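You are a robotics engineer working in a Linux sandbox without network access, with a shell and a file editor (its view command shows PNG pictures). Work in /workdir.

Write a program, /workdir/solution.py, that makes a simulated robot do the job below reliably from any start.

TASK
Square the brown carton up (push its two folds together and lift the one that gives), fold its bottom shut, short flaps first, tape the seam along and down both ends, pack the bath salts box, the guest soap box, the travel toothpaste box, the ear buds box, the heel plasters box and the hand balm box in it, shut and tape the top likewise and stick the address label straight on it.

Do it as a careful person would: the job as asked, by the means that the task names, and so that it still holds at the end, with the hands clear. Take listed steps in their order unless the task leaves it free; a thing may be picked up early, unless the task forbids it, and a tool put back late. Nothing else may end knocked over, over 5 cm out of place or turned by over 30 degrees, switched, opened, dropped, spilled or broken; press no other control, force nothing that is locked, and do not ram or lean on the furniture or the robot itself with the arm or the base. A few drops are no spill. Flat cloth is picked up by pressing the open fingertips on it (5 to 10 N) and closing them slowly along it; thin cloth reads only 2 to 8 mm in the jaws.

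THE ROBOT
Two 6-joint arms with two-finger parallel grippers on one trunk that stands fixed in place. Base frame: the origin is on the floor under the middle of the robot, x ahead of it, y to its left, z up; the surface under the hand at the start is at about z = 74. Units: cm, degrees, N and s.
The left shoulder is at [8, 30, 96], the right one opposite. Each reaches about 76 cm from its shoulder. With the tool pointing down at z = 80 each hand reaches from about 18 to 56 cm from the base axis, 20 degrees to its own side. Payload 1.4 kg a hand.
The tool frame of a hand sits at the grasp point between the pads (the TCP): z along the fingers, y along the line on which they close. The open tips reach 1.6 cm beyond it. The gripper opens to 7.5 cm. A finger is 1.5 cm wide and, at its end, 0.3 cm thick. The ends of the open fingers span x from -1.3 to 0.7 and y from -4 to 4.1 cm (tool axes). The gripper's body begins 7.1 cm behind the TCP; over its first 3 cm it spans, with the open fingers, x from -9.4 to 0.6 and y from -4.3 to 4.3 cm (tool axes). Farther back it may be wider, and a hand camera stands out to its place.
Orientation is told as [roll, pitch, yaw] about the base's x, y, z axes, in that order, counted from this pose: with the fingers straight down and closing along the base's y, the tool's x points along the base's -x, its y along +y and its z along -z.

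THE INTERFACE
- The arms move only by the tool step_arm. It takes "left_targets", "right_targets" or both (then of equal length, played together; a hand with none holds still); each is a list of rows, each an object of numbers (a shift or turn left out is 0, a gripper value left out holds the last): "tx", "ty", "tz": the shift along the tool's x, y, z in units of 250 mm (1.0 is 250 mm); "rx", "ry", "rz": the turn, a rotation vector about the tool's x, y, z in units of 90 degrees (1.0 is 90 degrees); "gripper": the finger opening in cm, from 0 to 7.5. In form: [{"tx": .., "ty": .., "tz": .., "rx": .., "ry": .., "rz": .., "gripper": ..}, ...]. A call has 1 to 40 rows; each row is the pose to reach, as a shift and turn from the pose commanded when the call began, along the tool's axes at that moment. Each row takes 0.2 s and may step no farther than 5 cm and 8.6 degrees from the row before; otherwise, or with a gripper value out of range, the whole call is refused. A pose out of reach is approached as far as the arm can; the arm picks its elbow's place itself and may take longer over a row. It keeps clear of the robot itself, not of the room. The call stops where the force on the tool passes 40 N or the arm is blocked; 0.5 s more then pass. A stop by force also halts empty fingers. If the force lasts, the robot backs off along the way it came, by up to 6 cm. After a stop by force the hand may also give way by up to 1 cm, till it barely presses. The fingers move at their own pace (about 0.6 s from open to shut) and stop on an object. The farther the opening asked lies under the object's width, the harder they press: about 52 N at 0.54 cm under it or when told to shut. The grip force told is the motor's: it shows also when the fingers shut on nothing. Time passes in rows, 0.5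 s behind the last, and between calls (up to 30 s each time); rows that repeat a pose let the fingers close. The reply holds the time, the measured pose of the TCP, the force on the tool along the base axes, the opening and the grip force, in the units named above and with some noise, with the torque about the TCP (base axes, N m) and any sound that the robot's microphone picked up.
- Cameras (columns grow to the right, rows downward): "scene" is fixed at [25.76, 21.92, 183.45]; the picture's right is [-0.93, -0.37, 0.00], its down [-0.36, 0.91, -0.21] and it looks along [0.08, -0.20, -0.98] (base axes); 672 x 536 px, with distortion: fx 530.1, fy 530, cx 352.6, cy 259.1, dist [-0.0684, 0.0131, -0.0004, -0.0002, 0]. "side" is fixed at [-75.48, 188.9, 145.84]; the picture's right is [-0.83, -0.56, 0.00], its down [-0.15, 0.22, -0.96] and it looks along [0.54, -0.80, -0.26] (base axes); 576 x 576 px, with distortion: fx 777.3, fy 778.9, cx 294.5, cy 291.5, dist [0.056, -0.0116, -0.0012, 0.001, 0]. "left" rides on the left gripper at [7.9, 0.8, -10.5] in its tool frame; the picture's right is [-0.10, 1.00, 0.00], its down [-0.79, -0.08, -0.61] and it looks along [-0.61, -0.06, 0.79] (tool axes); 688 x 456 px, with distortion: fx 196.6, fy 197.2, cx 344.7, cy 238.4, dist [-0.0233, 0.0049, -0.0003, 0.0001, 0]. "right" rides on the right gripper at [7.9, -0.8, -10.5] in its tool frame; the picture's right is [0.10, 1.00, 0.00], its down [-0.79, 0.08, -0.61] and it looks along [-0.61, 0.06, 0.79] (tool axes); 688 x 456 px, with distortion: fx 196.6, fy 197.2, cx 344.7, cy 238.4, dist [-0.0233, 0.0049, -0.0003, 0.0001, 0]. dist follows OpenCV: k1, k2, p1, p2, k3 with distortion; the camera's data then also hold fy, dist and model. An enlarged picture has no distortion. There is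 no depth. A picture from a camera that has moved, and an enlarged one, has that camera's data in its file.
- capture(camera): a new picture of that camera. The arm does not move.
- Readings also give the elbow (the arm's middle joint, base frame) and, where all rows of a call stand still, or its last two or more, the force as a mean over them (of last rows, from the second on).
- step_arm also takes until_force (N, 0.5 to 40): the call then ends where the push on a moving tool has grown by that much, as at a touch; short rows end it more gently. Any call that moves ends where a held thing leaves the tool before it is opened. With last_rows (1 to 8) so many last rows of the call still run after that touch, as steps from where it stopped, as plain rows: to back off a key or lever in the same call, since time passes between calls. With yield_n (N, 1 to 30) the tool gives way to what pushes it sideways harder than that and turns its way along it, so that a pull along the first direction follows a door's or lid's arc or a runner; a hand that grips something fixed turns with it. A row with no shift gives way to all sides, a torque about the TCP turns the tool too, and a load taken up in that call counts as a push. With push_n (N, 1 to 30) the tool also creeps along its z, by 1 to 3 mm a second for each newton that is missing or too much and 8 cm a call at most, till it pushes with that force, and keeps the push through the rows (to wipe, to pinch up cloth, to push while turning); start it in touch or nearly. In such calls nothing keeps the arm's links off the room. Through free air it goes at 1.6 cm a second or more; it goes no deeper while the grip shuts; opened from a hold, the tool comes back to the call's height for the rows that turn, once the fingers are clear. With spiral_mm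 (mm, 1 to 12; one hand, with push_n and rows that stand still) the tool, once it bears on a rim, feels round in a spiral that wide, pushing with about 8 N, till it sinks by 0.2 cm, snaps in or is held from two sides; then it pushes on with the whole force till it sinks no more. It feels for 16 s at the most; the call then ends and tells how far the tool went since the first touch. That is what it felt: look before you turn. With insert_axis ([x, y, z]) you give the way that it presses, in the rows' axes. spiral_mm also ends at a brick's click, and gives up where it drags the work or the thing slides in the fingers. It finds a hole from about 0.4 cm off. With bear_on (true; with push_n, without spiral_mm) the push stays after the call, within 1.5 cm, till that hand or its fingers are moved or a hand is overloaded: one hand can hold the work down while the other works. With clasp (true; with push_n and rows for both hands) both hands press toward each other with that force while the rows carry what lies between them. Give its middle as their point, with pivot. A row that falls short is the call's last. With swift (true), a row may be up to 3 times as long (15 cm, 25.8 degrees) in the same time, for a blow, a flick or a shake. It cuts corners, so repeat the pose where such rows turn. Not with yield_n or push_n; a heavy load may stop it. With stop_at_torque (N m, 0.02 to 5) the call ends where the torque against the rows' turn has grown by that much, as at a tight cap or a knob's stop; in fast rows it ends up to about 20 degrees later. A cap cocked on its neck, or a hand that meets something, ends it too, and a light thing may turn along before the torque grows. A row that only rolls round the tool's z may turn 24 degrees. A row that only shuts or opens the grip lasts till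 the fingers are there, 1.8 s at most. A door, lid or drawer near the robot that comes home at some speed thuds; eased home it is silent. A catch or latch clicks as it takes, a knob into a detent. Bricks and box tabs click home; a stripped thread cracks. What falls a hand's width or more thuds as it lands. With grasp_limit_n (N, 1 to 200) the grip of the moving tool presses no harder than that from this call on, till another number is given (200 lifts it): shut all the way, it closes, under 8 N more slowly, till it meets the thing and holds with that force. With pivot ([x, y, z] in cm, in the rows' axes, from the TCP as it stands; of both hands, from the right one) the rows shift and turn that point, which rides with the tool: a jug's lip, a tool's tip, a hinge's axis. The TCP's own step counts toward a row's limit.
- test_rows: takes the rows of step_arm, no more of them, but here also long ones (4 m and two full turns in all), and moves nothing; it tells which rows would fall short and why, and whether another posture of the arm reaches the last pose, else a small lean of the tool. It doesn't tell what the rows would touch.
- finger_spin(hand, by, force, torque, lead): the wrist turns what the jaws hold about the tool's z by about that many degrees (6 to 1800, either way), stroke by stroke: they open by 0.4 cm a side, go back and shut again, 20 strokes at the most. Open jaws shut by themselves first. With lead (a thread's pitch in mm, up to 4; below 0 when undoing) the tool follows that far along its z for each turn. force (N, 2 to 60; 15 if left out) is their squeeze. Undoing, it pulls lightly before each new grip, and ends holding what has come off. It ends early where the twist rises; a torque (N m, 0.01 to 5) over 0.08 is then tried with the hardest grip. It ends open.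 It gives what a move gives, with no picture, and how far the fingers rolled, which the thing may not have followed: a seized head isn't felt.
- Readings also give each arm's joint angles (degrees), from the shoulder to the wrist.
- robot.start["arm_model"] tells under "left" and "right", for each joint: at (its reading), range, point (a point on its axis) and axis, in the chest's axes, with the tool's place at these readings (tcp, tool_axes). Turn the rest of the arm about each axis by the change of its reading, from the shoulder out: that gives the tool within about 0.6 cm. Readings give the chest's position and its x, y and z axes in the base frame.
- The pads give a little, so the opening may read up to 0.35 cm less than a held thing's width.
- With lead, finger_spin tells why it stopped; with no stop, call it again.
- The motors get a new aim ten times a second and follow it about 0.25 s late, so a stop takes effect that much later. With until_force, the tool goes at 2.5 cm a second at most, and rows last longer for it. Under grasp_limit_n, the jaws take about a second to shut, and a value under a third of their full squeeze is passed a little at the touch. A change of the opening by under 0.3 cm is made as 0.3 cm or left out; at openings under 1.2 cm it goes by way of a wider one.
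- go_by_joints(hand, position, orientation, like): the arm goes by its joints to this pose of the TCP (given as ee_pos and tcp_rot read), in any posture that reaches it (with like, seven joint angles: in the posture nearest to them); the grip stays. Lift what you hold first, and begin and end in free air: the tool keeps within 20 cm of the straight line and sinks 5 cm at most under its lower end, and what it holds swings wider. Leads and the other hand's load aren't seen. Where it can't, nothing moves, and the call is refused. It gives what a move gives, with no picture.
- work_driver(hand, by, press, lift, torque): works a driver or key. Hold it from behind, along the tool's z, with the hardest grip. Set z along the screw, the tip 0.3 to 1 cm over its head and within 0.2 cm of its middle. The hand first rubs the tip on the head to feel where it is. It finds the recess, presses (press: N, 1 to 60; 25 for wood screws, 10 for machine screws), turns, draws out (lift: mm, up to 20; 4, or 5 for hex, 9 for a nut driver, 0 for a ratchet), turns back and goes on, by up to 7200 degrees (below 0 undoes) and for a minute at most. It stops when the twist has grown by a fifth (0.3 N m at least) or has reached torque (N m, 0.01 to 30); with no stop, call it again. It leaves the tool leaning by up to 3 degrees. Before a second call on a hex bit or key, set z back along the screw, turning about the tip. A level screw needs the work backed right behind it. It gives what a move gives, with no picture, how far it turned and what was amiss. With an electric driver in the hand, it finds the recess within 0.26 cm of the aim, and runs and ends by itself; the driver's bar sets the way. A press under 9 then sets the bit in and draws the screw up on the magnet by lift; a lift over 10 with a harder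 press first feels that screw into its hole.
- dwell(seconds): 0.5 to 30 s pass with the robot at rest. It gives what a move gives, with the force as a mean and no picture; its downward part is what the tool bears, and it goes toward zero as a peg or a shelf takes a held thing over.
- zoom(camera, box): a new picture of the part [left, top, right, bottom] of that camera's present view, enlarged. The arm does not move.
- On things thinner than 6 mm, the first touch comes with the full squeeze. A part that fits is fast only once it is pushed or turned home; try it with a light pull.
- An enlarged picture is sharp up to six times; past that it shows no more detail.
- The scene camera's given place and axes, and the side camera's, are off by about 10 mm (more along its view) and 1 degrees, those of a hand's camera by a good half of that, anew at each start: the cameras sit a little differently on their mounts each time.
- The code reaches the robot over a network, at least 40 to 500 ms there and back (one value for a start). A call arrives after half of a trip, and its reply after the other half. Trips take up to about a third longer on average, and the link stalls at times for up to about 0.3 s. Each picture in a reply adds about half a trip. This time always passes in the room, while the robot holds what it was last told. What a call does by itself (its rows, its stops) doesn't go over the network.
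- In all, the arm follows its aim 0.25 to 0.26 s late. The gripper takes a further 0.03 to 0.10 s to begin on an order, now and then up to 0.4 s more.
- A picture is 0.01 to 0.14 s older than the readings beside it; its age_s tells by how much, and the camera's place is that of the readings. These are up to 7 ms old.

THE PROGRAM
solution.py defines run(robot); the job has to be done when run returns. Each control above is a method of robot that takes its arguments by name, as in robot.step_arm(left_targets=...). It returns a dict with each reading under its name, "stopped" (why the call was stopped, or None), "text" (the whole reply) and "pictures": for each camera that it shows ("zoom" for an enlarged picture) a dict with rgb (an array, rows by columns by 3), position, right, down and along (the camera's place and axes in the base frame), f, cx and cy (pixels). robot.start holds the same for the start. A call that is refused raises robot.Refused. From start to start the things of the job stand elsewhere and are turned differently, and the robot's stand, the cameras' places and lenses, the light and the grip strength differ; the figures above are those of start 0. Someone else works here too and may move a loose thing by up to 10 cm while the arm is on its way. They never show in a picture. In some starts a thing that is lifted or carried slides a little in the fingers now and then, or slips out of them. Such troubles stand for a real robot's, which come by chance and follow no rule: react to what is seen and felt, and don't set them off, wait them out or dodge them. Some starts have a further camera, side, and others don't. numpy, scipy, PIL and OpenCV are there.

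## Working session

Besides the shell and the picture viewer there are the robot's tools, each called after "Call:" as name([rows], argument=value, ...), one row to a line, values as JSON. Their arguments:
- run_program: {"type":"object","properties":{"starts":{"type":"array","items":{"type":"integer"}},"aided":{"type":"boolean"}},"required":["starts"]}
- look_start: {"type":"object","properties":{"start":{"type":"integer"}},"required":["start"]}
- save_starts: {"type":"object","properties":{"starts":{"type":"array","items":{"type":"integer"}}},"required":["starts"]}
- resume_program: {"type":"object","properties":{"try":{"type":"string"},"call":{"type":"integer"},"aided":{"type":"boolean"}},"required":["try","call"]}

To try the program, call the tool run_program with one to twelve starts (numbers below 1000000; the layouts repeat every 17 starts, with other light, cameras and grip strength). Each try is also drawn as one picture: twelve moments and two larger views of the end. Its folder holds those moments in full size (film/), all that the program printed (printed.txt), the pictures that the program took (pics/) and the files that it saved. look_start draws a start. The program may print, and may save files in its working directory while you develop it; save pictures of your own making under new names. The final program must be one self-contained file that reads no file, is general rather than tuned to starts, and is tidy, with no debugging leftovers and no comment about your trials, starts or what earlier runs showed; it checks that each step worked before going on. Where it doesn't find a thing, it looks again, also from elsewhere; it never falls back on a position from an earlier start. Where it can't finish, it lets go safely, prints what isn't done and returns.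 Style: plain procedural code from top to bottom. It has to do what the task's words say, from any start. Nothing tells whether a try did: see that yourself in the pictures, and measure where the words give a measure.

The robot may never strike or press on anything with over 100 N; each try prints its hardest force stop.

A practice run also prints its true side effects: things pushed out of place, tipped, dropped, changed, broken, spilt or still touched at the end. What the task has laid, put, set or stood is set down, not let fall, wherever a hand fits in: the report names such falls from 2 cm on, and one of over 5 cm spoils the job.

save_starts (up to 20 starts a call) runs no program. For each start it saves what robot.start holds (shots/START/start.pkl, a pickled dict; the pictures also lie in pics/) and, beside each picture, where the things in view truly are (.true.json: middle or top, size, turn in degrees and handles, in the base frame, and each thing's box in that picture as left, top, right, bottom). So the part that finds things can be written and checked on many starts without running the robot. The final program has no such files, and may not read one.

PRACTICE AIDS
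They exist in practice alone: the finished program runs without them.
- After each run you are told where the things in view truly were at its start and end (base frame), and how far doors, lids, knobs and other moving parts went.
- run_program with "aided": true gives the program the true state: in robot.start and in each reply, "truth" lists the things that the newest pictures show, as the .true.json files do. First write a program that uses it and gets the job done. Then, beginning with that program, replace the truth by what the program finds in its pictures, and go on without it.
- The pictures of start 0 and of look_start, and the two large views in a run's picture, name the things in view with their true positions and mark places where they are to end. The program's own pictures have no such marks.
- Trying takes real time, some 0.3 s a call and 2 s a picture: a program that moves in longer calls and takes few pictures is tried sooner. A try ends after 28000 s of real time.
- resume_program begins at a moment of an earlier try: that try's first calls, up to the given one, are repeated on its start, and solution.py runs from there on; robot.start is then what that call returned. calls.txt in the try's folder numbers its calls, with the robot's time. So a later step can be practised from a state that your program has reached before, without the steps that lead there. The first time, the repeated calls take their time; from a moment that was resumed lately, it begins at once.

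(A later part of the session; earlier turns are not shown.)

```bash
cd /workdir; cut -c1-230 runs/097_start1/log.txt | head -70; echo ......; cut -c1-230 runs/097_start0/log.txt | head -60
```

```text
65 ca91 le83 gu75 la94 he93 tr77 gu87 ba85 ha86 ea87
bath  0.1,-0.1,-1|carto 0.1,-0.3,0|ear b 0.1,-0.2,0|guest 0.1,-0.1,-0|gun 0.2,-0.4,1|hand  0.1,-0.4,-1|heel  0.1,-0.2,0|label -0.0,-0.1,0|trave 0.1,-0.2,0
DONE find the things cpu 16 == checkpoint 01 at call 65 t=183.3
65 first_good 15 3.3
65 gun to [ 43.  -52.   76.9] 55.0
67 SEEN  moved 0.3
71 SEEN gun 0.1,-0.2,-0 moved 0.0
83 SEEN gun -0.0,-0.1,-0 moved 0.2
DONE lay the tape gun ready cpu 1 == checkpoint 02 at call 83 t=232.0
86 SEEN hand  -0.0,-0.1,-1 moved 0.3
87 shift hand balm box right [1.5 1.5 0.3] (hd 56 lean 24 q [ 36. -20. -51.]) (hd -8 lean 24 q [ 9. -1.  1.]) [ 48. -36.  76.]
92 SEEN hand  0.1,-0.0,1 moved 0.1
94 gap 4.8 4.8
102 SEEN hand  -0.1,-0.3,1 moved 0.8
104 SEEN ear b 0.0,-0.2,0 moved 0.1
105 shift ear buds box right [ 1.5  1.3 -0.3] (hd 21 lean 48 q [15.  1.  4.]) (hd -9 lean 48 q [-5. -1.  1.]) [ 68.  -40.   75.9]
113 SEEN ear b 1.5,0.6,3 moved 1.7
113 TROUBLE Trouble('the ear buds box has moved') @ clear_table:2498 > clear_away:2411 > shift_box:2301 > take_box:2263 > stayed:1276 > require:191  th=2.0  [48.7, 7.1, 74.2] -86.0 0
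Trouble: the ear buds box has moved
120 TRACK true [49.2 -0.4 74.6] hd -86 up [-0. -1.  0.] th 2  | prior (0.1,-0.3,-0.0) hd 0.0 sh 0  | seen (-0.1,-0.2,0.2) hd -0.1 sh 1  0.85
125 SEEN heel  -0.1,-0.2,0 moved 0.2
126 shift heel plasters box left [1.5 1.5 0.5] (hd -130 lean 6 q [ 49.   4. -48.]) (hd 177 lean 6 q [46. -0. -0.]) [40.  28.  75.2]
131 SEEN heel  0.1,-0.2,-0 moved 0.2
133 gap 4.9 5.0
142 SEEN heel  -0.1,-0.2,0 moved 0.3
DONE make room cpu 11 == checkpoint 03 at call 143 t=325.2
146 TRACK true [49.2 -0.4 74.6] hd -86 up [-0. -1.  0.] th 2  | prior (-0.1,-0.2,0.2) hd -0.1 sh 1  | seen (-0.0,-0.1,0.2) hd 0.0 sh 1  0.87
147 folds left 10.0 2.5
147 folds right 10.0 2.5
153 TRACK true [49.2 -0.4 74.6] hd -86 up [-0. -1. -0.] th 2  | prior (-0.0,-0.1,0.2) hd 0.0 sh 1  | seen (0.0,-0.2,0.1) hd 0.0 sh 1  0.88
153 folds left 10.0 2.5
153 folds right 10.0 2.5
155 slid th=2.0  [49.6, 4.3, 74.6] -91.0 2
160 9 th=2.0  [49.9, 6.6, 74.2] -92.0 0
161 9 th=2.0  [49.8, 6.4, 74.2] -91.0 0
162 9 th=2.0  [49.8, 6.4, 74.2] -91.0 0
163 12 th=2.0  [49.8, 6.4, 74.2] -91.0 0
164 20 th=2.0  [49.8, 6.4, 74.2] -91.0 0
165 28 th=2.0  [49.8, 6.4, 74.2] -91.0 0
166 36 th=2.0  [49.8, 6.5, 74.2] -91.0 0
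174 TRACK true [50.2  5.8 74.6] hd -96 up [-0. -1.  0.] th 2  | prior (-2.7,-9.8,2.3) hd 5.8 sh 18  | seen (-0.1,-0.1,0.2) hd -0.1 sh 1  0.89
175 folds left 28.0 2.2
175 folds right 10.0 2.5
181 TRACK true [50.2  5.8 74.6] hd -96 up [-0. -1. -0.] th 2  | prior (-0.1,-0.1,0.2) hd -0.0 sh 1  | seen (0.0,-0.2,0.1) hd 0.0 sh 0  0.86
181 folds left 28.0 2.2
181 folds right 10.0 2.5
183 slid th=2.0  [47.9, 3.1, 74.5] -92.0 2
188 9 th=2.0  [47.6, 2.8, 74.3] -92.0 1
189 9 th=4.2  [47.5, 2.8, 74.2] -92.0 0
190 9 th=4.3  [47.5, 2.8, 74.2] -92.0 0
191 12 th=6.8  [47.6, 2.8, 74.2] -92.0 0
192 20 th=14.5  [47.6, 2.8, 74.2] -92.0 0
193 28 th=21.7  [47.6, 2.9, 74.2] -91.0 0
194 36 th=24.8  [47.6, 2.9, 74.2] -91.0 0
202 TRACK true [47.4 -4.6 75.2] hd -91 up [-0. -1.  0.] th 6  | prior (0.1,0.5,1.7) hd 1.3 sh 14  | seen (-0.0,-0.1,0.1) hd 0.1 sh 1  0.87
203 folds left 10.0 2.5
203 folds right 10.0 2.5
209 TRACK true [47.4 -4.6 75.2] hd -91 up [-0. -1.  0.] th 6  | prior (-0.0,-0.1,0.1) hd 0.1 sh 1  | seen (0.0,-0.2,0.1) hd 0.1 sh 1  0.87
209 folds left 10.0 2.5
209 folds right 10.0 2.5
211 slid th=8.4  [47.5, 2.6, 74.4] -90.0 1
216 9 th=9.0  [47.6, 3.1, 74.2] -89.0 0
217 9 th=9.2  [47.6, 3.1, 74.2] -89.0 0
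218 9 th=9.9  [47.6, 3.0, 74.2] -89.0 0
219 12 th=13.5  [47.6, 3.0, 74.2] -89.0 0
220 20 th=21.9  [47.6, 3.0, 74.2] -89.0 0
221 28 th=28.8  [47.6, 3.0, 74.2] -89.0 0
222 36 th=29.7  [47.5, 3.0, 74.2] -90.0 0
230 TRACK true [47.5 -4.5 75.4] hd -90 up [-0. -1.  0.] th 8  | prior (-0.0,0.1,1.5) hd -0.2 sh 12  | seen (-0.1,-0.1,0.2) hd 0.1 sh 1  0.86
231 folds left 10.0 2.5
......
65 ca94 le90 gu75 la91 he81 tr86 gu92 ba87 ha92 ea90
bath  0.1,0.0,-0|carto 0.2,-0.0,0|ear b 0.1,-0.0,0|guest 0.1,0.1,0|gun 0.2,-0.1,-0|hand  -0.0,-0.1,0|heel  0.1,0.1,-0|label 0.2,0.1,1|trave 0.1,-0.0,-0
DONE find the things cpu 22 == checkpoint 01 at call 65 t=183.2
65 first_good 1 3.6
65 gun to [ 43.  -55.   76.9] 35.0
66 SEEN  moved 0.1
70 SEEN gun 0.2,-0.0,-0 moved 0.0
82 SEEN gun -0.0,0.1,-1 moved 0.2
DONE lay the tape gun ready cpu 1 == checkpoint 02 at call 82 t=236.3
85 SEEN trave 0.0,0.1,-0 moved 0.1
86 shift travel toothpaste box left [1.5 1.5 0.1] (hd -26 lean 36 q [11.  9. 10.]) (hd 20 lean 36 q [ 5.  1. -0.]) [56.  48.  75.4]
91 SEEN trave 0.0,-0.1,-0 moved 0.2
93 gap 3.3 3.4
101 SEEN trave -0.1,0.0,0 moved 0.5
104 SEEN ear b -0.0,0.1,0 moved 0.2
105 shift ear buds box left [1.5 1.3 0.1] (hd -39 lean 36 q [35. 11. 12.]) (hd -10 lean 36 q [19.  1. -1.]) [64.  20.  75.9]
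111 SEEN ear b -0.1,0.0,0 moved 0.1
113 gap 4.7 4.8
123 SEEN ear b 0.0,0.2,-0 moved 0.5
DONE make room cpu 6 == checkpoint 03 at call 124 t=304.6
127 TRACK true [43.7 -1.9 74.6] hd -59 up [ 0. -1. -0.] th 2  | prior (0.1,-0.0,-0.0) hd -0.2 sh 0  | seen (-0.0,0.0,0.1) hd -0.2 sh 1  0.97
128 folds left -2.0 1.9
128 folds right 28.0 2.4
134 TRACK true [43.7 -1.9 74.6] hd -59 up [-0. -1. -0.] th 2  | prior (-0.0,0.1,0.1) hd -0.2 sh 1  | seen (0.0,0.0,0.1) hd -0.1 sh 1  0.96
134 folds left -2.0 1.9
134 folds right 28.0 2.4
136 slid th=2.0  [38.8, 7.7, 74.2] -64.0 0
141 9 th=2.0  [38.3, 5.9, 74.2] -67.0 0
142 9 th=2.0  [38.2, 5.7, 74.2] -67.0 0
143 9 th=2.0  [38.2, 5.7, 74.2] -67.0 0
144 12 th=2.0  [38.2, 5.7, 74.2] -67.0 0
145 20 th=2.0  [38.2, 5.7, 74.2] -67.0 0
146 28 th=2.0  [38.2, 5.7, 74.2] -67.0 0
147 36 th=2.0  [38.2, 5.8, 74.2] -67.0 0
155 TRACK true [42.9  5.  74.6] hd -65 up [-0. -1.  0.] th 2  | prior (4.6,-9.0,2.3) hd -25.4 sh 18  | seen (-0.0,0.1,0.1) hd -0.2 sh 1  0.95
156 folds left 10.0 -1.0
156 folds right 10.0 2.5
162 TRACK true [42.9  5.  74.6] hd -65 up [-0. -1.  0.] th 2  | prior (0.0,0.1,0.1) hd -0.1 sh 1  | seen (0.0,0.1,0.1) hd 0.0 sh 1  0.94
162 folds left 10.0 -1.0
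162 folds right 10.0 2.5
164 slid th=2.0  [38.3, 16.7, 74.2] -68.0 0
169 9 th=2.0  [37.9, 14.0, 74.2] -73.0 0
170 9 th=2.0  [37.8, 13.9, 74.2] -73.0 0
171 9 th=2.0  [37.8, 13.9, 74.2] -73.0 0
172 12 th=2.0  [37.8, 13.9, 74.2] -73.0 0
173 20 th=2.0  [37.8, 13.9, 74.2] -73.0 0
174 28 th=2.0  [37.8, 13.9, 74.2] -73.0 0
175 36 th=2.0  [37.8, 14.0, 74.2] -73.0 0
189 TRACK true [42.  12.3 74.6] hd -66 up [-0. -1. -0.] th 2  | prior (5.5,-16.4,2.3) hd -23.7 sh 18  | seen (0.0,0.1,0.2) hd -0.1 sh 1  0.95
190 folds left 10.0 0.5
190 folds right 10.0 2.5
196 TRACK true [42.1 12.3 74.6] hd -66 up [-0. -1. -0.] th 2  | prior (0.0,0.1,0.2) hd -0.2 sh 1  | seen (0.0,0.1,0.1) hd -0.0 sh 1  0.93
196 folds left 10.0 0.5
196 folds right 10.0 2.5
198 slid th=2.0  [37.3, 24.2, 74.2] -69.0 0
203 9 th=2.0  [42.6, 23.0, 74.4] -95.0 1
204 9 th=2.0  [42.7, 22.9, 74.2] -95.0 0
205 9 th=2.0  [42.7, 22.9, 74.2] -95.0 0
206 12 th=2.0  [42.7, 22.9, 74.2] -95.0 0
207 20 th=2.0  [42.7, 22.9, 74.2] -95.0 0
```

```bash
cd /workdir && cat src/see.py src/pack.py
```

```text
# ---------------------------------------------------------------- pictures

# Colours against the table's: log red/green, log green/blue, log brightness, and the spreads of hue and of brightness.
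PALETTE = [("table", 0.0, 0.01, -0.08, 0.04, 0.2), ("table", 0.02, 0.05, -0.5, 0.05, 0.25), ("floor", 0.24, 0.0, -0.45, 0.06, 0.4),
           ("dark", -0.07, -0.18, -1.3, 0.09, 0.4), ("white", -0.05, -0.12, 0.15, 0.04, 0.2),
           ("brown", 0.16, 0.17, -0.4, 0.05, 0.3), ("brown", 0.24, 0.28, -1.1, 0.07, 0.4), ("tape", 0.45, 0.65, -0.7, 0.13, 0.4),
           ("red", 1.1, -0.12, -1.4, 0.2, 0.5), ("pink", 0.58, -0.22, -0.75, 0.12, 0.45), ("purple", 0.23, -0.66, -0.85, 0.12, 0.45),
           ("blue", -0.5, -0.55, -0.75, 0.13, 0.45), ("yellow", 0.14, 1.0, -0.3, 0.16, 0.4), ("green", -0.28, 0.22, -0.45, 0.12, 0.45)]
COARSE = 170
PIXEL_ERROR, EDGE_ERROR = 1.2, 0.15


def told_pose(picture):
    return np.array(picture["position"], float), axes_of(*(unit(np.array(picture[key], float)) for key in ("right", "down", "along")))


def lens_of(picture):
    return np.array([[picture["f"], 0, picture["cx"]], [0, picture.get("fy", picture["f"]), picture["cy"]], [0, 0, 1]], float)


def begin_seeing():
    """Note where the cameras are told to sit: the scene camera in the room, the others on their hands."""
    S.wide = {camera: S.robot.start["pictures"][camera] for camera in ("scene",) + HANDS}
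    S.mount = {camera: told_pose(picture) for camera, picture in S.wide.items()}
    S.mount.update({hand: compose(invert(read_pose(hand)), S.mount[hand]) for hand in HANDS})
    S.flaw["scene"], S.white, S.former = np.zeros(6), {}, {}


def true_mount(camera, change=0.0):
    flaw = (S.flaw[camera] + change)[0 if camera == "scene" else 6:]
    return compose(S.mount[camera], (flaw[:3], from_rotvec(np.radians(flaw[3:6]))))


def camera_pose(camera, q, change=0.0):
    mount = true_mount(camera, change)
    return mount if camera == "scene" else compose(pose_at(camera, q, S.flaw[camera] + change), mount)


def view_pose(view, changes={}):
    flaw = (S.flaw[view.camera] + changes.get(view.camera, 0.0)).tobytes()
    if view.placed[0] != flaw:
        view.placed = flaw, camera_pose(view.camera, view.q, changes.get(view.camera, 0.0))
    return view.placed[1]


def project(lens, pose, points):
    """Pixel places and depths of points."""
    seen = (points - pose[0]) @ pose[1]
    depth = np.maximum(seen[..., 2], 1.0)
    return seen[..., :2] / depth[..., None] * lens.diagonal()[:2] + lens[:2, 2], depth


def rays(lens, pose, pixels):
    return unit(vec(pixels[..., 0], pixels[..., 1], 1) @ np.linalg.inv(lens).T @ pose[1].T)


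def hues(logs):
    return vec(logs[..., 0] - logs[..., 1], logs[..., 1] - logs[..., 2], logs[..., 1])


def behind_arms(eye, directions):
    """Which of these rays the robot's arms stop."""
    balls = np.vstack([body_balls(hand, where(hand), hand_balls(gap(hand))) for hand in HANDS])
    distance = norm(balls[:, :3] - eye)
    balls, distance = balls[distance > 6.5], distance[distance > 6.5]
    cone = np.sqrt(1 - np.minimum((balls[:, 3] + 0.3 + 0.015 * distance) / distance, 0.95) ** 2)
    return (directions @ unit(balls[:, :3] - eye).T > cone).any(-1)


def table_colour(colours, guess):
    """The commonest colour near a guess, or the guess if there is little of it."""
    colour = np.median(colours[colours[:, 1] > np.median(colours[:, 1])], 0) if guess is None else guess
    for _ in range(5):
        weights = np.exp(-((hues(colours - colour) / (0.04, 0.04, 0.3)) ** 2).sum(1) / 2) + 1e-9
        if weights.sum() < 100:
            break
        colour = np.average(colours, 0, weights)
    return colour


def make_view(camera, picture):
    """A picture made ready for fitting: its edges, and coarse maps of its colours and of what the arms leave free."""
    rgb, lens = picture["rgb"], lens_of(picture)
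    if "dist" in picture:
        rgb = cv2.undistort(rgb, lens, np.array(picture["dist"], float))
    q = None if camera == "scene" else inverse(camera, *compose(told_pose(picture), invert(S.mount[camera])))
    view = SimpleNamespace(camera=camera, q=q, placed=[None], shares={}, lens=lens, rgb=cv2.GaussianBlur(rgb.astype(np.float32), (0, 0), 0.6) + 8)
    scale = COARSE / max(rgb.shape[:2])
    small = cv2.resize(np.log(view.rgb), None, fx=scale, fy=scale, interpolation=cv2.INTER_AREA)
    view.coarse = np.array([[scale, 0, scale / 2 - 0.5], [0, scale, scale / 2 - 0.5], [0, 0, 1]]) @ lens
    pose = view_pose(view)
    view.rays = rays(view.coarse, pose, vec(*np.indices(small.shape[:2])[::-1]))
    view.free = ~behind_arms(pose[0], view.rays)
    spots = pose[0] + view.rays * (TABLE - pose[0][2]) / np.minimum(view.rays[..., 2:], -0.01)
    on_table = view.free & (abs(spots[..., :2] - (48, 0)) < (14, 60)).all(-1)
    if "dist" in picture:
        S.white[camera] = table_colour(small[on_table], S.white.get(camera, S.white.get("scene")))
    entries = np.array([entry[1:] for entry in PALETTE])
    spreads = entries[:, (3, 3, 4)]
    cost = (((hues(small - S.white[camera])[..., None, :] - entries[:, :3]) / spreads) ** 2).sum(-1) / 2 + np.log(spreads).sum(1)
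    odds = np.exp(cost.min(-1, keepdims=True) - cost)
    view.colours = (odds / odds.sum(-1, keepdims=True)).astype(np.float32)
    return view


def shoot(camera, around=None):
    """A list with the camera's view, enlarged round some points if these are given; empty if they lie outside it."""
    if around is None:
        return [make_view(camera, S.robot.capture(camera=camera)["pictures"][camera])]
    q = None if camera == "scene" else inverse(camera, *read_pose(camera))
    pixels, depth = project(lens_of(S.wide[camera]), camera_pose(camera, q), around)
    size = np.array(S.wide[camera]["rgb"].shape[1::-1])
    middle, half = (pixels.min(0) + pixels.max(0)) / 2, np.maximum(np.ptp(pixels, axis=0) / 2, size / 12)
    low, high = np.clip([middle - half, middle + half], 0, size).astype(int)
    if (high - low).min() < 30 or depth.max() < 5:
        return []
    return [make_view(camera, S.robot.zoom(camera=camera, box=[*map(int, low), *map(int, high)])["pictures"]["zoom"])]


def share_of(view, colours):
    """For each coarse pixel, how sure it is to have one of these colours."""
    if colours not in view.shares:
        view.shares[colours] = view.colours @ np.array([entry[0] in colours for entry in PALETTE], np.float32)
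    return view.shares[colours]


# ---------------------------------------------------------------- fitting things to pictures
# A thing is a list of parts, each a block or the cylinder within one. A change of a thing holds a shift and a turn
# in the room's axes, and for the carton also changes of its shear and of its eight flaps; a camera's adds to its flaw.

FLAPS = tuple((face, end) for end in ENDS for face in SHORT_FACES + LONG_FACES)


@functools.lru_cache(64)
def carton_shape(shear, angles):
    return [one for blocks in carton_parts(dict(zip(FLAPS, angles)), shear).values() for one in blocks]


def changed(name, change):
    """A thing's pose after a change, and the carton's shear and flaps."""
    change = np.r_[change, np.zeros(15)][:15]
    pose = S.pose[name][0] + change[:3], from_rotvec(np.radians(change[3:6])) @ S.pose[name][1]
    folds = S.shear + change[6], tuple(S.flaps.get(flap, 0.0) + more for flap, more in zip(FLAPS, change[7:]))
    return (on_table(pose, carton_shape(*folds)) if name == "carton" else pose, *folds)


def parts_of(name, changes={}):
    """Places, axes and half sizes of a thing's parts."""
    pose, *folds = changed(name, changes.get(name, 0.0))
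    places, axes, halves = map(np.array, zip(*(carton_shape(*folds) if name == "carton" else THINGS[name].parts)))
    return (*compose(pose, (places, axes)), halves)


@functools.cache
def wireframe(name):
    """The corners of a thing's parts, and points along their edges with the edge's way and its two faces' normals."""
    corners, samples = [], []
    for k, (_, _, half) in enumerate(THINGS[name].parts):
        sides = 24 if k in THINGS[name].round else 4
        normals = toward(np.arange(sides) * 360 / sides)
        ring = toward((np.arange(sides) + 0.5) * 360 / sides) / cos_sin(180 / sides)[0] * half
        corners += [(k, *(corner + z * Z)) for corner in ring for z in (-half[2], half[2])]
        edges = [(ring[i - 1] + up * half, ring[i] + up * half, normals[i], up) for i in range(sides) for up in (Z, -Z)]
        edges += [(ring[i - 1] - Z * half, ring[i - 1] + Z * half, normals[i - 1], normals[i]) for i in range(sides)]
        for a, b, first, second in edges:
            count = round(norm(b - a) / 1.0)
            samples += [(k, *(a + (b - a) * (i + 1) / (count + 1)), *unit(b - a), *first, *second) for i in range(count)]
    corners, samples = np.array(corners), np.array(samples)
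    return (corners[:, 0].astype(int), corners[:, 1:]), (samples[:, 0].astype(int), *samples[:, 1:].reshape(-1, 4, 3).swapaxes(0, 1))


def corners_of(name, changes={}):
    part, points = wireframe(name)[0]
    return point_of(pick(parts_of(name, changes), part), points)


def silhouette(view, name, corners, changes={}):
    """A coarse mask of a thing, its area with what lies outside the view, and its pixels to a cm."""
    (pixels, depth), part = project(view.coarse, view_pose(view, changes), corners), wireframe(name)[0][0]
    mask, pixels = np.zeros(view.free.shape, np.uint8), (pixels * 8).astype(np.int32)
    for k in range(part[-1] + 1) if depth.max() > 3 else ():
        cv2.fillConvexPoly(mask, cv2.convexHull(pixels[part == k]), 1, shift=3)
    return mask, cv2.contourArea(cv2.convexHull(pixels)) / 64, view.coarse[0, 0] / depth.mean()


def likeness(views, name, changes={}):
    """For each view, how well a thing's colours fill its outline and end there, and how much of the outline is in sight."""
    corners, results = corners_of(name, changes), []
    for view in views:
        mask, whole, scale = silhouette(view, name, corners, changes)
        width = 2 * max(1, round(min(1.5 * scale, 8))) + 1
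        share = share_of(view, THINGS[name].colours)
        inside, ring = share[(mask > 0) & view.free], share[(cv2.dilate(mask, np.ones((width, width), np.uint8)) > mask) & view.free]
        in_sight = min(1.0, len(inside) / (whole + 1)) * min(1.0, whole / 150)
        results.append((inside.mean() - ring.mean(), in_sight) if len(inside) and len(ring) else (0, 0))
    return np.array(results).T


def outline_score(views, names, changes={}):
    return sum((quality - 0.2) @ in_sight for quality, in_sight in (likeness(views, name, changes) for name in names))


def accept(changes):
    for name, change in changes.items():
        if name in S.flaw:
            S.flaw[name] = S.flaw[name] + change
            continue
        pose, shear, angles = changed(name, change)
        if name == "carton":
            S.shear, S.flaps = shear, dict(zip(FLAPS, angles))
        note(name, pose)


def climb(score, name, steps, rounds=3):
    """Change a thing or camera by ever smaller steps, one number at a time, as long as that raises a score."""
    change = np.zeros(len(steps))
    best = score({name: change})
    for moves in [np.diag(steps)[np.nonzero(steps)] / 2 ** k for k in range(rounds)]:
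        for _ in range(8):
            before = best
            for trial in (*moves, *-moves):
                value = score({name: change + trial})
                if value > best:
                    best, change = value, change + trial
            if best == before:
                break
    accept({name: change})
    return best


def obstructed(eye, points, blocks):
    """For each point and block, whether the block lies in the way from the eye to the point."""
    places, axes, halves = blocks
    start = apply(transposed(axes), eye - places)
    way = np.einsum("nj,mjk->nmk", points - eye, axes)
    way[abs(way) < 1e-9] = 1e-9
    ends = (np.array([-1, 1])[:, None, None, None] * (halves + 0.06) - start) / way
    enter, leave = ends.min(0).max(-1), ends.max(0).min(-1)
    return (enter < leave) & (enter < 1) & (leave > 0)


def edge_points(name, changes={}):
    part, points = wireframe(name)[1][:2]
    return point_of(pick(parts_of(name, changes), part), points)


def edge_profiles(view, name, changes, reach, others):
    """For the points in sight on the outlines of a thing's parts: their numbers, the places across the edge that are
    looked at, the change of colour at each, the edge's normal and the pixels to a cm."""
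    pose, parts = view_pose(view, changes), parts_of(name, changes)
    part, points, *directions = wireframe(name)[1]
    points = point_of(pick(parts, part), points)
    way, first, second = (apply(parts[1][part], direction) for direction in directions)
    sight = points - pose[0]
    pixels, depth = project(view.lens, pose, points)
    size = np.array(view.rgb.shape[1::-1])
    faces = np.sum([(normal * sight).sum(1) < 0 for normal in (first, second)], 0)
    shown = (faces == 1) | (faces == 2) & (name in BOX_SIZES)
    k = np.nonzero(shown & (depth > 4) & (abs(pixels - size / 2) < size / 2 - 4).all(1))[0]
    column, row = (pixels[k] / size * view.free.shape[::-1]).astype(int).T
    k = k[view.free[row, column]]
    hidden = obstructed(pose[0], points[k], [np.concatenate(pair) for pair in zip(parts, others)])
    hidden[np.arange(len(k)), part[k]] = False
    k = k[~hidden.any(1)]
    along = unit(project(view.lens, pose, points[k] + 0.05 * way[k])[0] - pixels[k] + 1e-9)
    normal, scale = along[:, ::-1] * (-1, 1), view.lens[0, 0] / depth[k]
    line = pixels[k, None] + (np.maximum(reach * scale, 3.0)[:, None] * np.linspace(-1, 1, 25))[..., None] * normal[:, None]
    strip = (line + np.array([-0.25, 0, 0.25])[:, None, None, None] * (scale[:, None] * along)[:, None]).astype(np.float32)
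    colours = sum(cv2.remap(view.rgb, places, None, cv2.INTER_LINEAR, borderMode=cv2.BORDER_REPLICATE) for places in strip) if len(k) else np.ones((0, 25, 3))
    slope = ndimage.gaussian_filter1d(colours / colours.mean(1, keepdims=True), 1.2, axis=1, order=1, mode="nearest")
    return k, line, norm(hues(slope) * (6.0, 4.5, 1.5)), normal, scale


def others_than(name):
    """The blocks that may hide a thing."""
    blocks = [STAND, MAST] + [one for key, blocks in S.blocks.items() for one in blocks if key != name and not (name == "carton" and key in CARTON_PARTS)]
    return [np.array(part) for part in zip(*blocks)]


def edge_matches(view, name, changes, reach, others):
    """Where the picture has an edge near each point in sight: its number, the edge's place and normal, and its pixels to a cm."""
    k, line, contrast, normal, scale = edge_profiles(view, name, changes, reach, others)
    peaks = (contrast >= np.roll(contrast, 1, 1)) & (contrast >= np.roll(contrast, -1, 1)) & (contrast > 0.03)
    best = (peaks * contrast / (contrast + 0.15) * (1 - 0.7 * np.linspace(-1, 1, 25) ** 2))[:, 1:-1].argmax(1) + 1
    rows = np.arange(len(k))
    before, at, after = (contrast[rows, best + i] for i in (-1, 0, 1))
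    finer = np.clip(0.5 * (before - after) / np.minimum(before - 2 * at + after, -1e-9), -0.5, 0.5)
    found = line[rows, best] + finer[:, None] * (line[:, 1] - line[:, 0])
    return (*pick((k, found, normal, scale), peaks[rows, best]), len(k))


def snap_to_edges(views, names, spreads, reaches=(1.2, 0.8, 0.5, 0.35, 0.35)):
    """Fit the edges of things to those in the views. Spreads tell how far each number of a thing or camera may be off.

    Gives for each thing the share of its edges in sight that were found in their places."""
    changes = {name: np.zeros(len(spread)) for name, spread in spreads.items()}
    unknowns = [(name, k) for name, spread in spreads.items() for k in np.nonzero(spread)[0]]
    others = {name: others_than(name) for name in names}

    def misses(changes):
        points = {name: edge_points(name, changes) for name in names}
        poses = [view_pose(view, changes) for view in views]
        return np.concatenate([((project(views[i].lens, poses[i], points[name][k])[0] - found) * normal).sum(1) / scale
                               for (i, name), (k, found, normal, scale, _) in matches.items()])

    for reach in reaches:
        matches = {(i, name): edge_matches(view, name, changes, reach, others[name]) for i, view in enumerate(views) for name in names}
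        errors = np.concatenate([np.hypot(EDGE_ERROR, PIXEL_ERROR / match[3]) for match in matches.values()])
        miss = misses(changes)
        slopes = np.array([misses({**changes, name: changes[name] + 0.01 * (np.arange(len(changes[name])) == k)}) - miss for name, k in unknowns]).T / 0.01
        firmness = np.array([spreads[name][k] ** -2.0 for name, k in unknowns])
        pull = firmness * [changes[name][k] + (S.flaw[name][k] if name in S.flaw else 0) for name, k in unknowns]
        step = np.zeros(len(unknowns))
        for _ in range(4):
            weights = 1 / (errors ** 2 * (1 + ((miss + slopes @ step) / np.maximum(reach / 4, errors / 2.5)) ** 2))
            step = -np.linalg.solve(slopes.T * weights @ slopes + np.diag(firmness), slopes.T * weights @ miss + pull)
        for (name, k), more in zip(unknowns, step):
            changes[name][k] += more
    owner = np.concatenate([[name] * len(match[0]) for (_, name), match in matches.items()])
    fine = abs(misses(changes)) < 1.2 * errors
    accept(changes)
    return {name: fine[owner == name].sum() / (10 + sum(match[-1] for key, match in matches.items() if key[1] == name)) for name in names}


# ---------------------------------------------------------------- moving and packing the boxes

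# Each box's slot, in the order of packing: x, y, the height of what lies under it, and its turn.
# Tall boxes stay near the middle, clear of the short flaps as these swing in.
SLOTS = {"heel plasters box": (7.0, 3.5, 0.0, 0), "travel toothpaste box": (-4.8, -3.1, 0.0, 0), "guest soap box": (6.5, -2.3, 0.0, 0),
         "bath salts box": (-1.1, 3.5, 0.0, 0), "hand balm box": (-0.7, -4.3, 2.8, 0), "ear buds box": (-0.5, 2.9, 4.0, 90)}
FLOOR, RELEASE_HEIGHT, BOX_SQUEEZE = -4.5, 1.2, 14


def box_size(name):
    return np.array(BOX_SIZES[name])


def box_block(name, pose):
    return block(pose[0], box_size(name) / 2, pose[1])


def box_balls(name):
    """Balls along a box's edges, in its own frame."""
    half = box_size(name) / 2 - 0.3
    steps = vec(*grid(np.linspace(-1, 1, 7), (-1, 0, 1), (-1, 1)))
    return np.array([(*(step * half), 0.3) for step in steps if (abs(step) == 1).sum() > 1])


def box_grips(name):
    """Ways to hold a box from above, in its own frame: anywhere along it, leaning, and across either side that fits."""
    length, width, height = box_size(name)
    place, lean, yaw = grid(np.linspace(-1, 1, 7), range(-72, 73, 6), range(0, 360, 180 if length > 6 else 90))
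    R = aim(yaw, lean)
    tip = toward(yaw) * (place * (np.where(yaw % 180, width, length) / 2 - 1.5))[:, None] + (height / 2 - 1.4) * Z
    return tip - R @ TIP, R


def grip_width(name, grip):
    return abs(grip[1][..., 1]) @ box_size(name)


def swayed(pose, grips, yaws, tilts):
    """The box's poses when it is turned a little about the grip, as the jaws will set it straight, and what that costs."""
    yaw, tilt = grid(yaws, tilts)
    across = axes_of(np.cross(grips[1][:, :, 1], Z), grips[1][:, :, 1], Z)[:, None]
    R = across @ turn(Z, yaw) @ turn(X, tilt) @ transposed(across)
    pivot = point_of(grips, TIP)[:, None] * (1, 1, 0)
    return compose(pose, (pivot - apply(R, pivot), R)), abs(yaw) / 45 + abs(tilt) / 25


def best_of_each(poses, scores):
    chosen = np.arange(len(scores)), scores.argmax(1)
    return pick(poses, chosen), scores[chosen]


def table_options(hand, name, pose, grips, yaws=(0,), tilts=(0,)):
    """For each grip the hand's best pose at a box on the table, and its score."""
    boxes, cost = swayed(pose, grips, yaws, tilts)
    poses = compose(boxes, (grips[0][:, None], grips[1][:, None]))
    local = hand_balls(7.0)
    margins = np.minimum.reduce([margin(hand, poses, local, room(name)[1:]), slack(hand, shifted(poses, 4 * Z)) / 6 + 0.5])
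    fine = margins > -1
    balls = moved(local, pick(poses, fine))
    margins[fine] = np.minimum.reduce([margins[fine], 0.8 + clearance(balls, [TABLE_TOP]), 1.0 + 2 * clearance(balls, [box_block(name, pose)])])
    # Where the jaws meet the box askew, both have to land well short of its ends.
    seen = compose(invert(pose), poses)
    skew = np.minimum(abs(seen[1][..., :2, 1]).min(-1), 0.7)
    lengthwise = abs(np.cross(grips[1][:, :, 1], Z))
    to_end = (lengthwise * (box_size(name) / 2 - abs(point_of(grips, TIP)))).sum(-1)[:, None]
    short = 1.4 + grip_width(name, grips)[:, None] / 2 * skew / np.sqrt(1 - skew ** 2) - to_end
    return best_of_each(poses, np.minimum(margins, 1.5) - cost - 4 * np.maximum(short, 0))


def deck():
    """The open carton's frame for packing: at its floor, x to the robot's right."""
    along = -seam_direction()
    return S.pose["carton"][0] + FLOOR * Z, axes_of(along, np.cross(Z, along), Z)


def slot_pose(name, above=0.0):
    x, y, z, yaw = SLOTS[name]
    return compose(deck(), (vec(x, y, z + above + box_size(name)[2] / 2), turn(Z, yaw)))


def shaft(*without):
    """The room's blocks, with the open carton's walls and flaps made thick outward."""
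    rim = HIGH + FLAP - FLOOR
    walls = [block(side * (inner + 1.2) + rim / 2 * Z, (LONG + WIDE - inner + 1) * (1 - abs(side) - Z) + 1.2 * abs(side) + rim / 2 * Z)
             for axis, inner in ((X, LONG - WALL), (Y, WIDE - WALL)) for side in (axis, -axis)]
    return room(*CARTON_PARTS, *without) + blocks_at(deck(), walls)


def slot_options(name, grips):
    """For each grip the right hand's best pose to let go of a box in its slot, and its score."""
    boxes, cost = swayed(slot_pose(name, RELEASE_HEIGHT), grips, (0,), range(-24, 25, 3))
    poses = compose(boxes, (grips[0][:, None], grips[1][:, None]))
    margins = np.minimum(margin("right", poses, hand_balls(grip_width(name, grips).max() + 0.7), shaft(name)),
                         slack("right", shifted(poses, 5 * Z)) / 6 + 0.5)
    return best_of_each(poses, np.minimum(margins, 1.5) - 0.2 * cost - 0.03 * norm(grips[0][:, None, :2]))


def take_box(hand, name, pose, grip):
    fingers(**{hand: 7.0})
    go(hand, shifted(pose, 4 * Z))
    pose = compose(stayed(name), pose)
    move(**{hand: [shifted(pose, 3 * Z), pose]}, step=1.0, hold=1)
    fingers(7, **{hand: 0}, grasp_limit_n=BOX_SQUEEZE)
    dbg('gap', gap(hand), grip_width(name, grip))
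    require(abs(gap(hand) - grip_width(name, grip)) < 0.6, f"the fingers missed the {name}")
    take_up(hand, name, grip, box_balls(name))
    S.taken_at = pose
    lift(4 * Z, hand, step=1.0)


def plan_shift(name, targets):
    """The hand, grip, poses and target with which a box is best taken to one of some places on the table, and the score."""
    grips, plans = box_grips(name), []
    for hand in HANDS:
        takes, scores = table_options(hand, name, S.pose[name], grips, (0, -12, 12, -24, 24, -36, 36), (0, -10, 10, -20, 20, -30, 30))
        best = np.argsort(0.1 * norm(grips[0][:, :2]) - scores)[:100]
        for (target, worth), half_turn in itertools.product(targets if scores.max() > -1.5 else (), (0, 180)):
            target = target[0], target[1] @ turn(Z, half_turn)
            sets, also = table_options(hand, name, target, pick(grips, best))
            total = scores[best] + worth + 0.3 * also + 3 * np.minimum(also, 0.5) - 0.1 * norm(grips[0][best, :2])
            k = total.argmax()
            plans.append((total[k], hand, pick(grips, best[k]), pick(takes, best[k]), pick(sets, k), target))
            dbg(plans.append(plans.pop() + (scores[best[k]], also[k], worth)))
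    require(plans, f"no hand reaches the {name}")
    return max(plans, key=lambda plan: plan[0])


def set_box_down(hand, pose, target):
    go(hand, shifted(pose, 3 * Z))
    move(**{hand: [with_tip(pose, -1.5 * Z)]}, step=0.8, hold=1)
    let_go(hand, target, 7.0)
    lift(4 * Z, hand)
    stand_by(hand)


def shift_box(name, targets):
    _, hand, grip, taking, setting, target, *info = plan_shift(name, targets)
    dbg('shift', name, hand, np.array(info), desc(hand, taking), desc(hand, setting), target[0])
    take_box(hand, name, taking, grip)
    set_box_down(hand, setting, target)
    relocate(name)


def lying(name, x, y, yaw):
    return vec(x, y, TABLE + box_size(name)[2] / 2), turn(Z, yaw)


def plan_packing(name, pose, grips, releases, scores):
    """The grip and the poses with which the right hand best takes a box from a pose to its slot, and what that loses."""
    plans = []
    for half_turn in (0, 180):
        takes, also = table_options("right", name, (pose[0], pose[1] @ turn(Z, half_turn)), grips)
        total = 3 * (scores - scores.max()) + np.minimum(also - 1.0, 0) + 1.0
        k = total.argmax()
        plans.append((total[k], pick(grips, k), pick(takes, k), pick(releases, k)))
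    return max(plans, key=lambda plan: plan[0])


def slot_choices(name):
    grips = box_grips(name)
    releases, scores = slot_options(name, grips)
    best = np.argsort(-scores)[:30]
    return pick(grips, best), pick(releases, best), scores[best]


def staging_places(name, choices):
    places = [lying(name, *place) for place in zip(*grid((40, 44, 48), (3, 7, 11), range(0, 180, 20)))]
    places = [place for place in places if clearance(moved(box_balls(name), place), room(name)[1:]) > 1.5]
    return [(place, plan_packing(name, place, *choices)[0]) for place in places]


def put_in_slot(name, release):
    """Lower the box that the right hand holds into its slot, also if it has slid in the fingers."""
    rim, planned = S.pose["carton"][0][2] + HIGH + FLAP, S.grip["right"]
    way_in = way_out("right", release, riding("right"), shaft(), Z, lambda pose: pose[0][2] > rim + 8)
    go("right", way_in[-1])
    look_in_hand("right")
    grip = S.grip["right"]
    if norm(grip[0] - planned[0]) > 0.7 or angle_between(grip[1], planned[1]) > 7:
        releases, scores = slot_options(name, (grip[0][None], grip[1][None]))
        dbg('slid', grip[0] - planned[0], angle_between(grip[1], planned[1]), scores[0])
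        require(scores[0] > -0.5, f"the {name} has slid in the fingers")
        release = pick(releases, 0)
        way_in = way_out("right", release, riding("right"), shaft(), Z, lambda pose: pose[0][2] > rim + 8)
    move(right=way_in[::-1], step=1.0, swing=4.0, hold=1)
    dbg(contents(name), 'hand off', where('right')[0] - release[0])
    opening = gap("right") + 0.8
    let_go("right", slot_pose(name), opening)
    S.packed.add(name)
    dbg(contents(name))
    move(right=way_out("right", release, hand_balls(opening), shaft(name), Z, lambda pose: pose[0][2] > rim + 3)[1:], step=1.5)


def pack_box(name):
    if name not in S.packed:
        relocate(name)
        choices = slot_choices(name)
        if plan_packing(name, S.pose[name], *choices)[0] < 0.5:
            shift_box(name, staging_places(name, choices))
        score, grip, taking, release = plan_packing(name, S.pose[name], *choices)
        dbg('pack', name, score, choices[2][0], grip[0], desc('right', taking), desc('right', release))
        take_box("right", name, taking, grip)
        put_in_slot(name, release)
        stand_by("right")
    track()
    dbg(contents())
    dbg(record('packed', name))


def work_area():
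    """Blocks over the places that the carton, the gun and the hands will need."""
    area = [block((49, -8, TABLE), (17, 19, 6)), block((48, -9, TABLE), (26, 8, 6), turn(Z, -29)),
            block(PACKING_SPOT[0], (15, 12, 6), turn(Z, PACKING_SPOT[1])), block((44, 7, TABLE), (10, 10, 6))]
    start, end = flat_place(S.pose["carton"]), squaring_place()
    for t in (0, 0.5, 1) if S.shear < 55 else ():
        place, heading = start[0] + t * (end[0] - start[0]), start[1] + t * wrap(end[1] - start[1])
        area += [block(place + 7.5 * toward(heading), half, turn(Z, heading)) for half in ((19.5, 13.2, 6), (23.5, 8, 6))]
    return area


def stays_in_reach(name, pose):
    """Whether a hand can take a box from this pose once the carton stands open for packing."""
    def best():
        return max(table_options(hand, name, pose, box_grips(name), (0, -24, 24), (0, -20, 20))[1].max() for hand in HANDS)

    return supposing(standing(*PACKING_SPOT[0][:2], PACKING_SPOT[1], "top"), best, {(face, "bottom"): 90.0 for face in SHORT_FACES + LONG_FACES}) > 0


def free_places(name):
    """Poses for a box beside the work, where the table is seen to be bare, and what each is worth."""
    view, found = shoot("scene")[0], []
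    for x, y in zip(*grid(range(20, 70, 4), range(-60, 61, 4))):
        hand = "left" if y > 0 else "right"
        pose = lying(name, x, y, heading_of(vec(x, y, 0) - arm_base(hand)))
        balls = moved(box_balls(name), pose)
        bare = colour_votes([view], vec(*np.meshgrid(x + np.arange(-4, 5), y + np.arange(-4, 5)), TABLE), "table")[..., 0].mean()
        free = min(clearance(balls, room(name)[1:]) - 2, clearance(balls, work_area()))
        if free > 0.5 and bare > 0.7 and x > S.near_edge + 2:
            found.append((pose, min(free, 3) / 3 - norm(pose[0] - S.pose[name][0]) / 50 - abs(norm(pose[0] - arm_base(hand)) - 48) / 30))
    return sorted(found, key=lambda one: -one[1])


def clear_away(name):
    """Move a box aside if it lies in the way of the work, or would get out of reach behind it."""
    if clearance(moved(box_balls(name), S.pose[name]), work_area()) < 0 or not stays_in_reach(name, S.pose[name]):
        relocate(name)
        places = free_places(name)
        sides = [[place for place in places if place[0][0][1] * side > 0][:6] for side in SIDE.values()]
        shift_box(name, [place for place in sides[0] + sides[1] if stays_in_reach(name, place[0])])
```

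```bash
cd /workdir && for s in 1 2 8; do echo == $s; grep -E "slid|^[0-9]+ (9|12|20|28|36) th|TRACK" runs/097_start$s/log.txt | awk '/slid/{printf "\n%s | ", $0} /^[0-9]+ (9|12|20|28|36) th/{printf "%s ", $3} /TRACK/{ if (match($0,/th [0-9]+/)) printf " ->%s", substr($0,RSTART,RLENGTH)}' | head -14; done; echo; ls exp | tail -30; ls -t runs | head -12
```

```text
== 1
 ->th 2 ->th 2 ->th 2
155 slid th=2.0  [49.6, 4.3, 74.6] -91.0 2 | th=2.0 th=2.0 th=2.0 th=2.0 th=2.0 th=2.0 th=2.0  ->th 2 ->th 2
183 slid th=2.0  [47.9, 3.1, 74.5] -92.0 2 | th=2.0 th=4.2 th=4.3 th=6.8 th=14.5 th=21.7 th=24.8  ->th 6 ->th 6
211 slid th=8.4  [47.5, 2.6, 74.4] -90.0 1 | th=9.0 th=9.2 th=9.9 th=13.5 th=21.9 th=28.8 th=29.7  ->th 8 ->th 8
239 slid th=8.2  [47.7, 7.1, 74.2] -90.0 0 | th=3.1 th=3.3 th=3.3 th=3.3 th=3.3 th=3.3 th=3.3  ->th 3 ->th 3
267 slid th=2.0  [47.5, 2.9, 74.3] -91.0 1 | th=6.1 th=6.9 th=6.9 th=10.4 th=19.0 th=26.3 th=31.8  ->th 10 ->th 10
295 slid th=8.4  [47.6, 6.7, 74.2] -90.0 0 | th=3.2 th=3.2 th=3.2 th=3.2 th=3.2 th=3.2 th=2.7  ->th 3 ->th 3 ->th 3 ->th 3
333 slid th=2.9  [48.6, 13.3, 74.2] -90.0 0 | th=2.0 th=2.0 th=2.7 th=2.7 th=2.7 th=2.7 th=2.0  ->th 3 ->th 3
361 slid th=2.7  [48.6, 15.2, 74.2] -88.0 0 | th=2.0 th=2.3 th=2.5 th=2.5 th=2.5 th=2.5 th=2.0  ->th 3 ->th 3
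389 slid th=2.1  [47.7, 3.0, 74.3] -91.0 0 | th=6.9 th=7.0 th=7.1 th=10.1 th=18.9 th=25.5 th=29.7  ->th 8 ->th 8
417 slid th=7.6  [47.9, 7.4, 74.2] -90.0 0 | th=2.0 th=3.0 th=3.0 th=3.0 th=3.0 th=3.0 th=3.0  ->th 3 ->th 3
445 slid th=2.2  [47.7, 2.9, 74.4] -91.0 1 | th=6.3 th=6.9 th=7.0 th=9.9 th=18.6 th=25.3 th=30.8  ->th 9 ->th 9
473 slid th=8.3  [47.8, 6.9, 74.2] -91.0 0 | th=2.5 th=3.3 th=3.3 th=3.3 th=3.3 th=3.3 th=3.1  ->th 3 ->th 3 ->th 3 ->th 3
511 slid th=2.8  [48.8, 13.4, 74.2] -91.0 0 | th=2.0 th=2.3 th=2.6 th=2.6 th=2.6 th=2.6 th=2.0  ->th 3 ->th 3
== 2
 ->th 2 ->th 2 ->th 2 ->th 2
220 slid th=2.0  [48.5, -3.7, 74.2] -90.0 0 | th=2.0 th=2.0 th=2.0 th=2.0 th=2.0 th=2.0 th=2.0  ->th 2 ->th 2
248 slid th=2.0  [49.0, 2.1, 74.2] -92.0 0 | th=2.0 th=2.0 th=2.0 th=2.0 th=2.0 th=2.0 th=2.0  ->th 2 ->th 2
276 slid th=2.0  [47.9, 7.5, 74.3] -96.0 1 | th=2.0 th=2.0 th=2.0 th=2.0 th=2.0 th=2.0 th=2.0  ->th 2 ->th 2
304 slid th=2.0  [47.0, 13.9, 74.2] -99.0 0 | th=2.0 th=2.0 th=2.0 th=2.0 th=2.0 th=2.0 th=2.0  ->th 2 ->th 2
332 slid th=2.0  [47.1, 15.3, 74.2] -97.0 0 | th=2.0 th=2.0 th=2.0 th=2.0 th=2.0 th=2.0 th=2.0  ->th 2 ->th 2
360 slid th=2.0  [48.1, 19.0, 74.2] -92.0 0 | th=2.0 th=2.0 th=2.0 th=2.0 th=2.0 th=2.0 th=2.0  ->th 2 ->th 2 ->th 2 ->th 2
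403 slid th=2.0  [47.9, 21.9, 74.2] -85.0 0 | th=2.0 th=2.0 th=2.0 th=2.0 th=2.0 th=2.0 th=2.0  ->th 2 ->th 2
437 slid th=2.0  [47.8, 24.3, 74.2] -79.0 0 | th=2.0 th=2.0 th=2.0 th=2.0 th=2.0 th=2.0 th=2.0  ->th 2 ->th 2
465 slid th=2.0  [47.1, 26.0, 74.2] -77.0 0 | th=2.0 th=2.0 th=2.0 th=2.0 th=2.0 th=2.0 th=2.0  ->th 2 ->th 2
500 slid th=2.0  [47.3, 26.4, 74.2] -78.0 0 | th=2.0 th=2.0 th=2.0 th=2.0 th=2.0 th=2.0 th=2.0  ->th 2 ->th 2
535 slid th=2.0  [46.9, 27.9, 74.2] -78.0 0 | th=2.0 th=2.0 th=2.0 th=2.0 th=2.0 th=2.0 th=2.0  ->th 2 ->th 2
570 slid th=2.0  [48.0, 3.3, 74.3] -91.0 1 | th=4.3 th=4.3 th=4.3 th=5.9 th=13.0 th=18.2 th=25.6  ->th 7 ->th 7 ->th 7 ->th 7
632 slid th=8.6  [47.7, 2.4, 74.4] -90.0 1 | th=8.5 th=8.5 th=8.7 th=11.5 th=19.4 th=26.3 th=31.7  ->th 10 ->th 10
== 8
 ->th 2 ->th 2
175 slid th=2.0  [48.2, -3.9, 74.2] -90.0 0 | th=2.0 th=5.5 th=5.6 th=8.7 th=16.0 th=23.0 th=29.3  ->th 9 ->th 9
203 slid th=6.6  [48.6, 0.9, 74.2] -92.0 0 | th=2.2 th=3.1 th=3.1 th=3.1 th=3.1 th=3.1 th=2.6  ->th 3 ->th 3
231 slid th=3.5  [50.2, 9.6, 74.2] -95.0 0 | th=2.3 th=2.8 th=2.8 th=2.8 th=2.8 th=2.8 th=2.6  ->th 2 ->th 2
260 slid th=3.2  [49.2, 10.1, 74.2] -96.0 0 | th=2.4 th=2.7 th=2.7 th=2.7 th=2.7 th=2.7 th=2.7  ->th 3 ->th 3
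288 slid th=2.6  [46.8, 14.3, 74.2] -96.0 0 | th=2.0 th=2.8 th=2.8 th=2.8 th=2.8 th=2.8 th=2.2  ->th 3 ->th 3
316 slid th=2.7  [45.0, 15.8, 74.2] -94.0 0 | th=2.0 th=2.7 th=2.7 th=2.7 th=2.7 th=2.7 th=2.7  ->th 3 ->th 3 ->th 3 ->th 3
354 slid th=2.7  [45.2, 17.6, 74.2] -93.0 0 | th=2.0 th=2.5 th=2.5 th=2.5 th=2.5 th=2.5 th=2.0  ->th 3 ->th 3
382 slid th=2.7  [44.5, 20.7, 74.2] -88.0 0 | th=2.0 th=2.4 th=2.6 th=2.6 th=2.6 th=2.6 th=2.0  ->th 2 ->th 2
419 slid th=3.2  [44.6, 22.7, 74.2] -85.0 0 | th=2.0 th=2.7 th=2.7 th=2.7 th=2.7 th=2.7 th=2.4  ->th 3 ->th 3
454 slid th=2.7  [45.1, 28.9, 74.2] -85.0 0 | th=2.0 th=2.7 th=2.7 th=2.7 th=2.7 th=2.7 th=2.2  ->th 3 ->th 3
489 slid th=2.7  [43.2, 31.4, 74.2] -70.0 0 | th=2.0 th=2.1 th=2.7 th=2.7 th=2.7 th=2.7 th=2.7  ->th 3 ->th 3
524 slid th=2.7  [41.8, 35.0, 74.2] -65.0 0 | th=2.7 th=2.7 th=2.7 th=2.7 th=2.7 th=2.7 th=2.7  ->th 3 ->th 3 ->th 3 ->th 3
572 slid th=2.9  [38.9, 42.2, 74.2] -67.0 0 | th=2.9 th=2.9 th=2.9 th=2.9 th=2.9 th=2.9 th=2.9  ->th 0 ->th 0

e37.py
e38.py
e39.py
e4.py
e40.py
e41.py
e42.py
e43.py
e44.py
e45.py
e46.py
e47.py
e48.py
e49.py
e5.py
e50.py
e51.py
e52.py
e53.py
e6.py
e7.py
e8.py
e9.py
i1.py
l1.py
q1.py
q2.py
q3.py
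q4.py
t1.py
097_start8
097_start2
097_start1
097_start0
097_start3
097_start12
096_start5
095_start5
094_start5
093_start5
092_start5
091_start5
```

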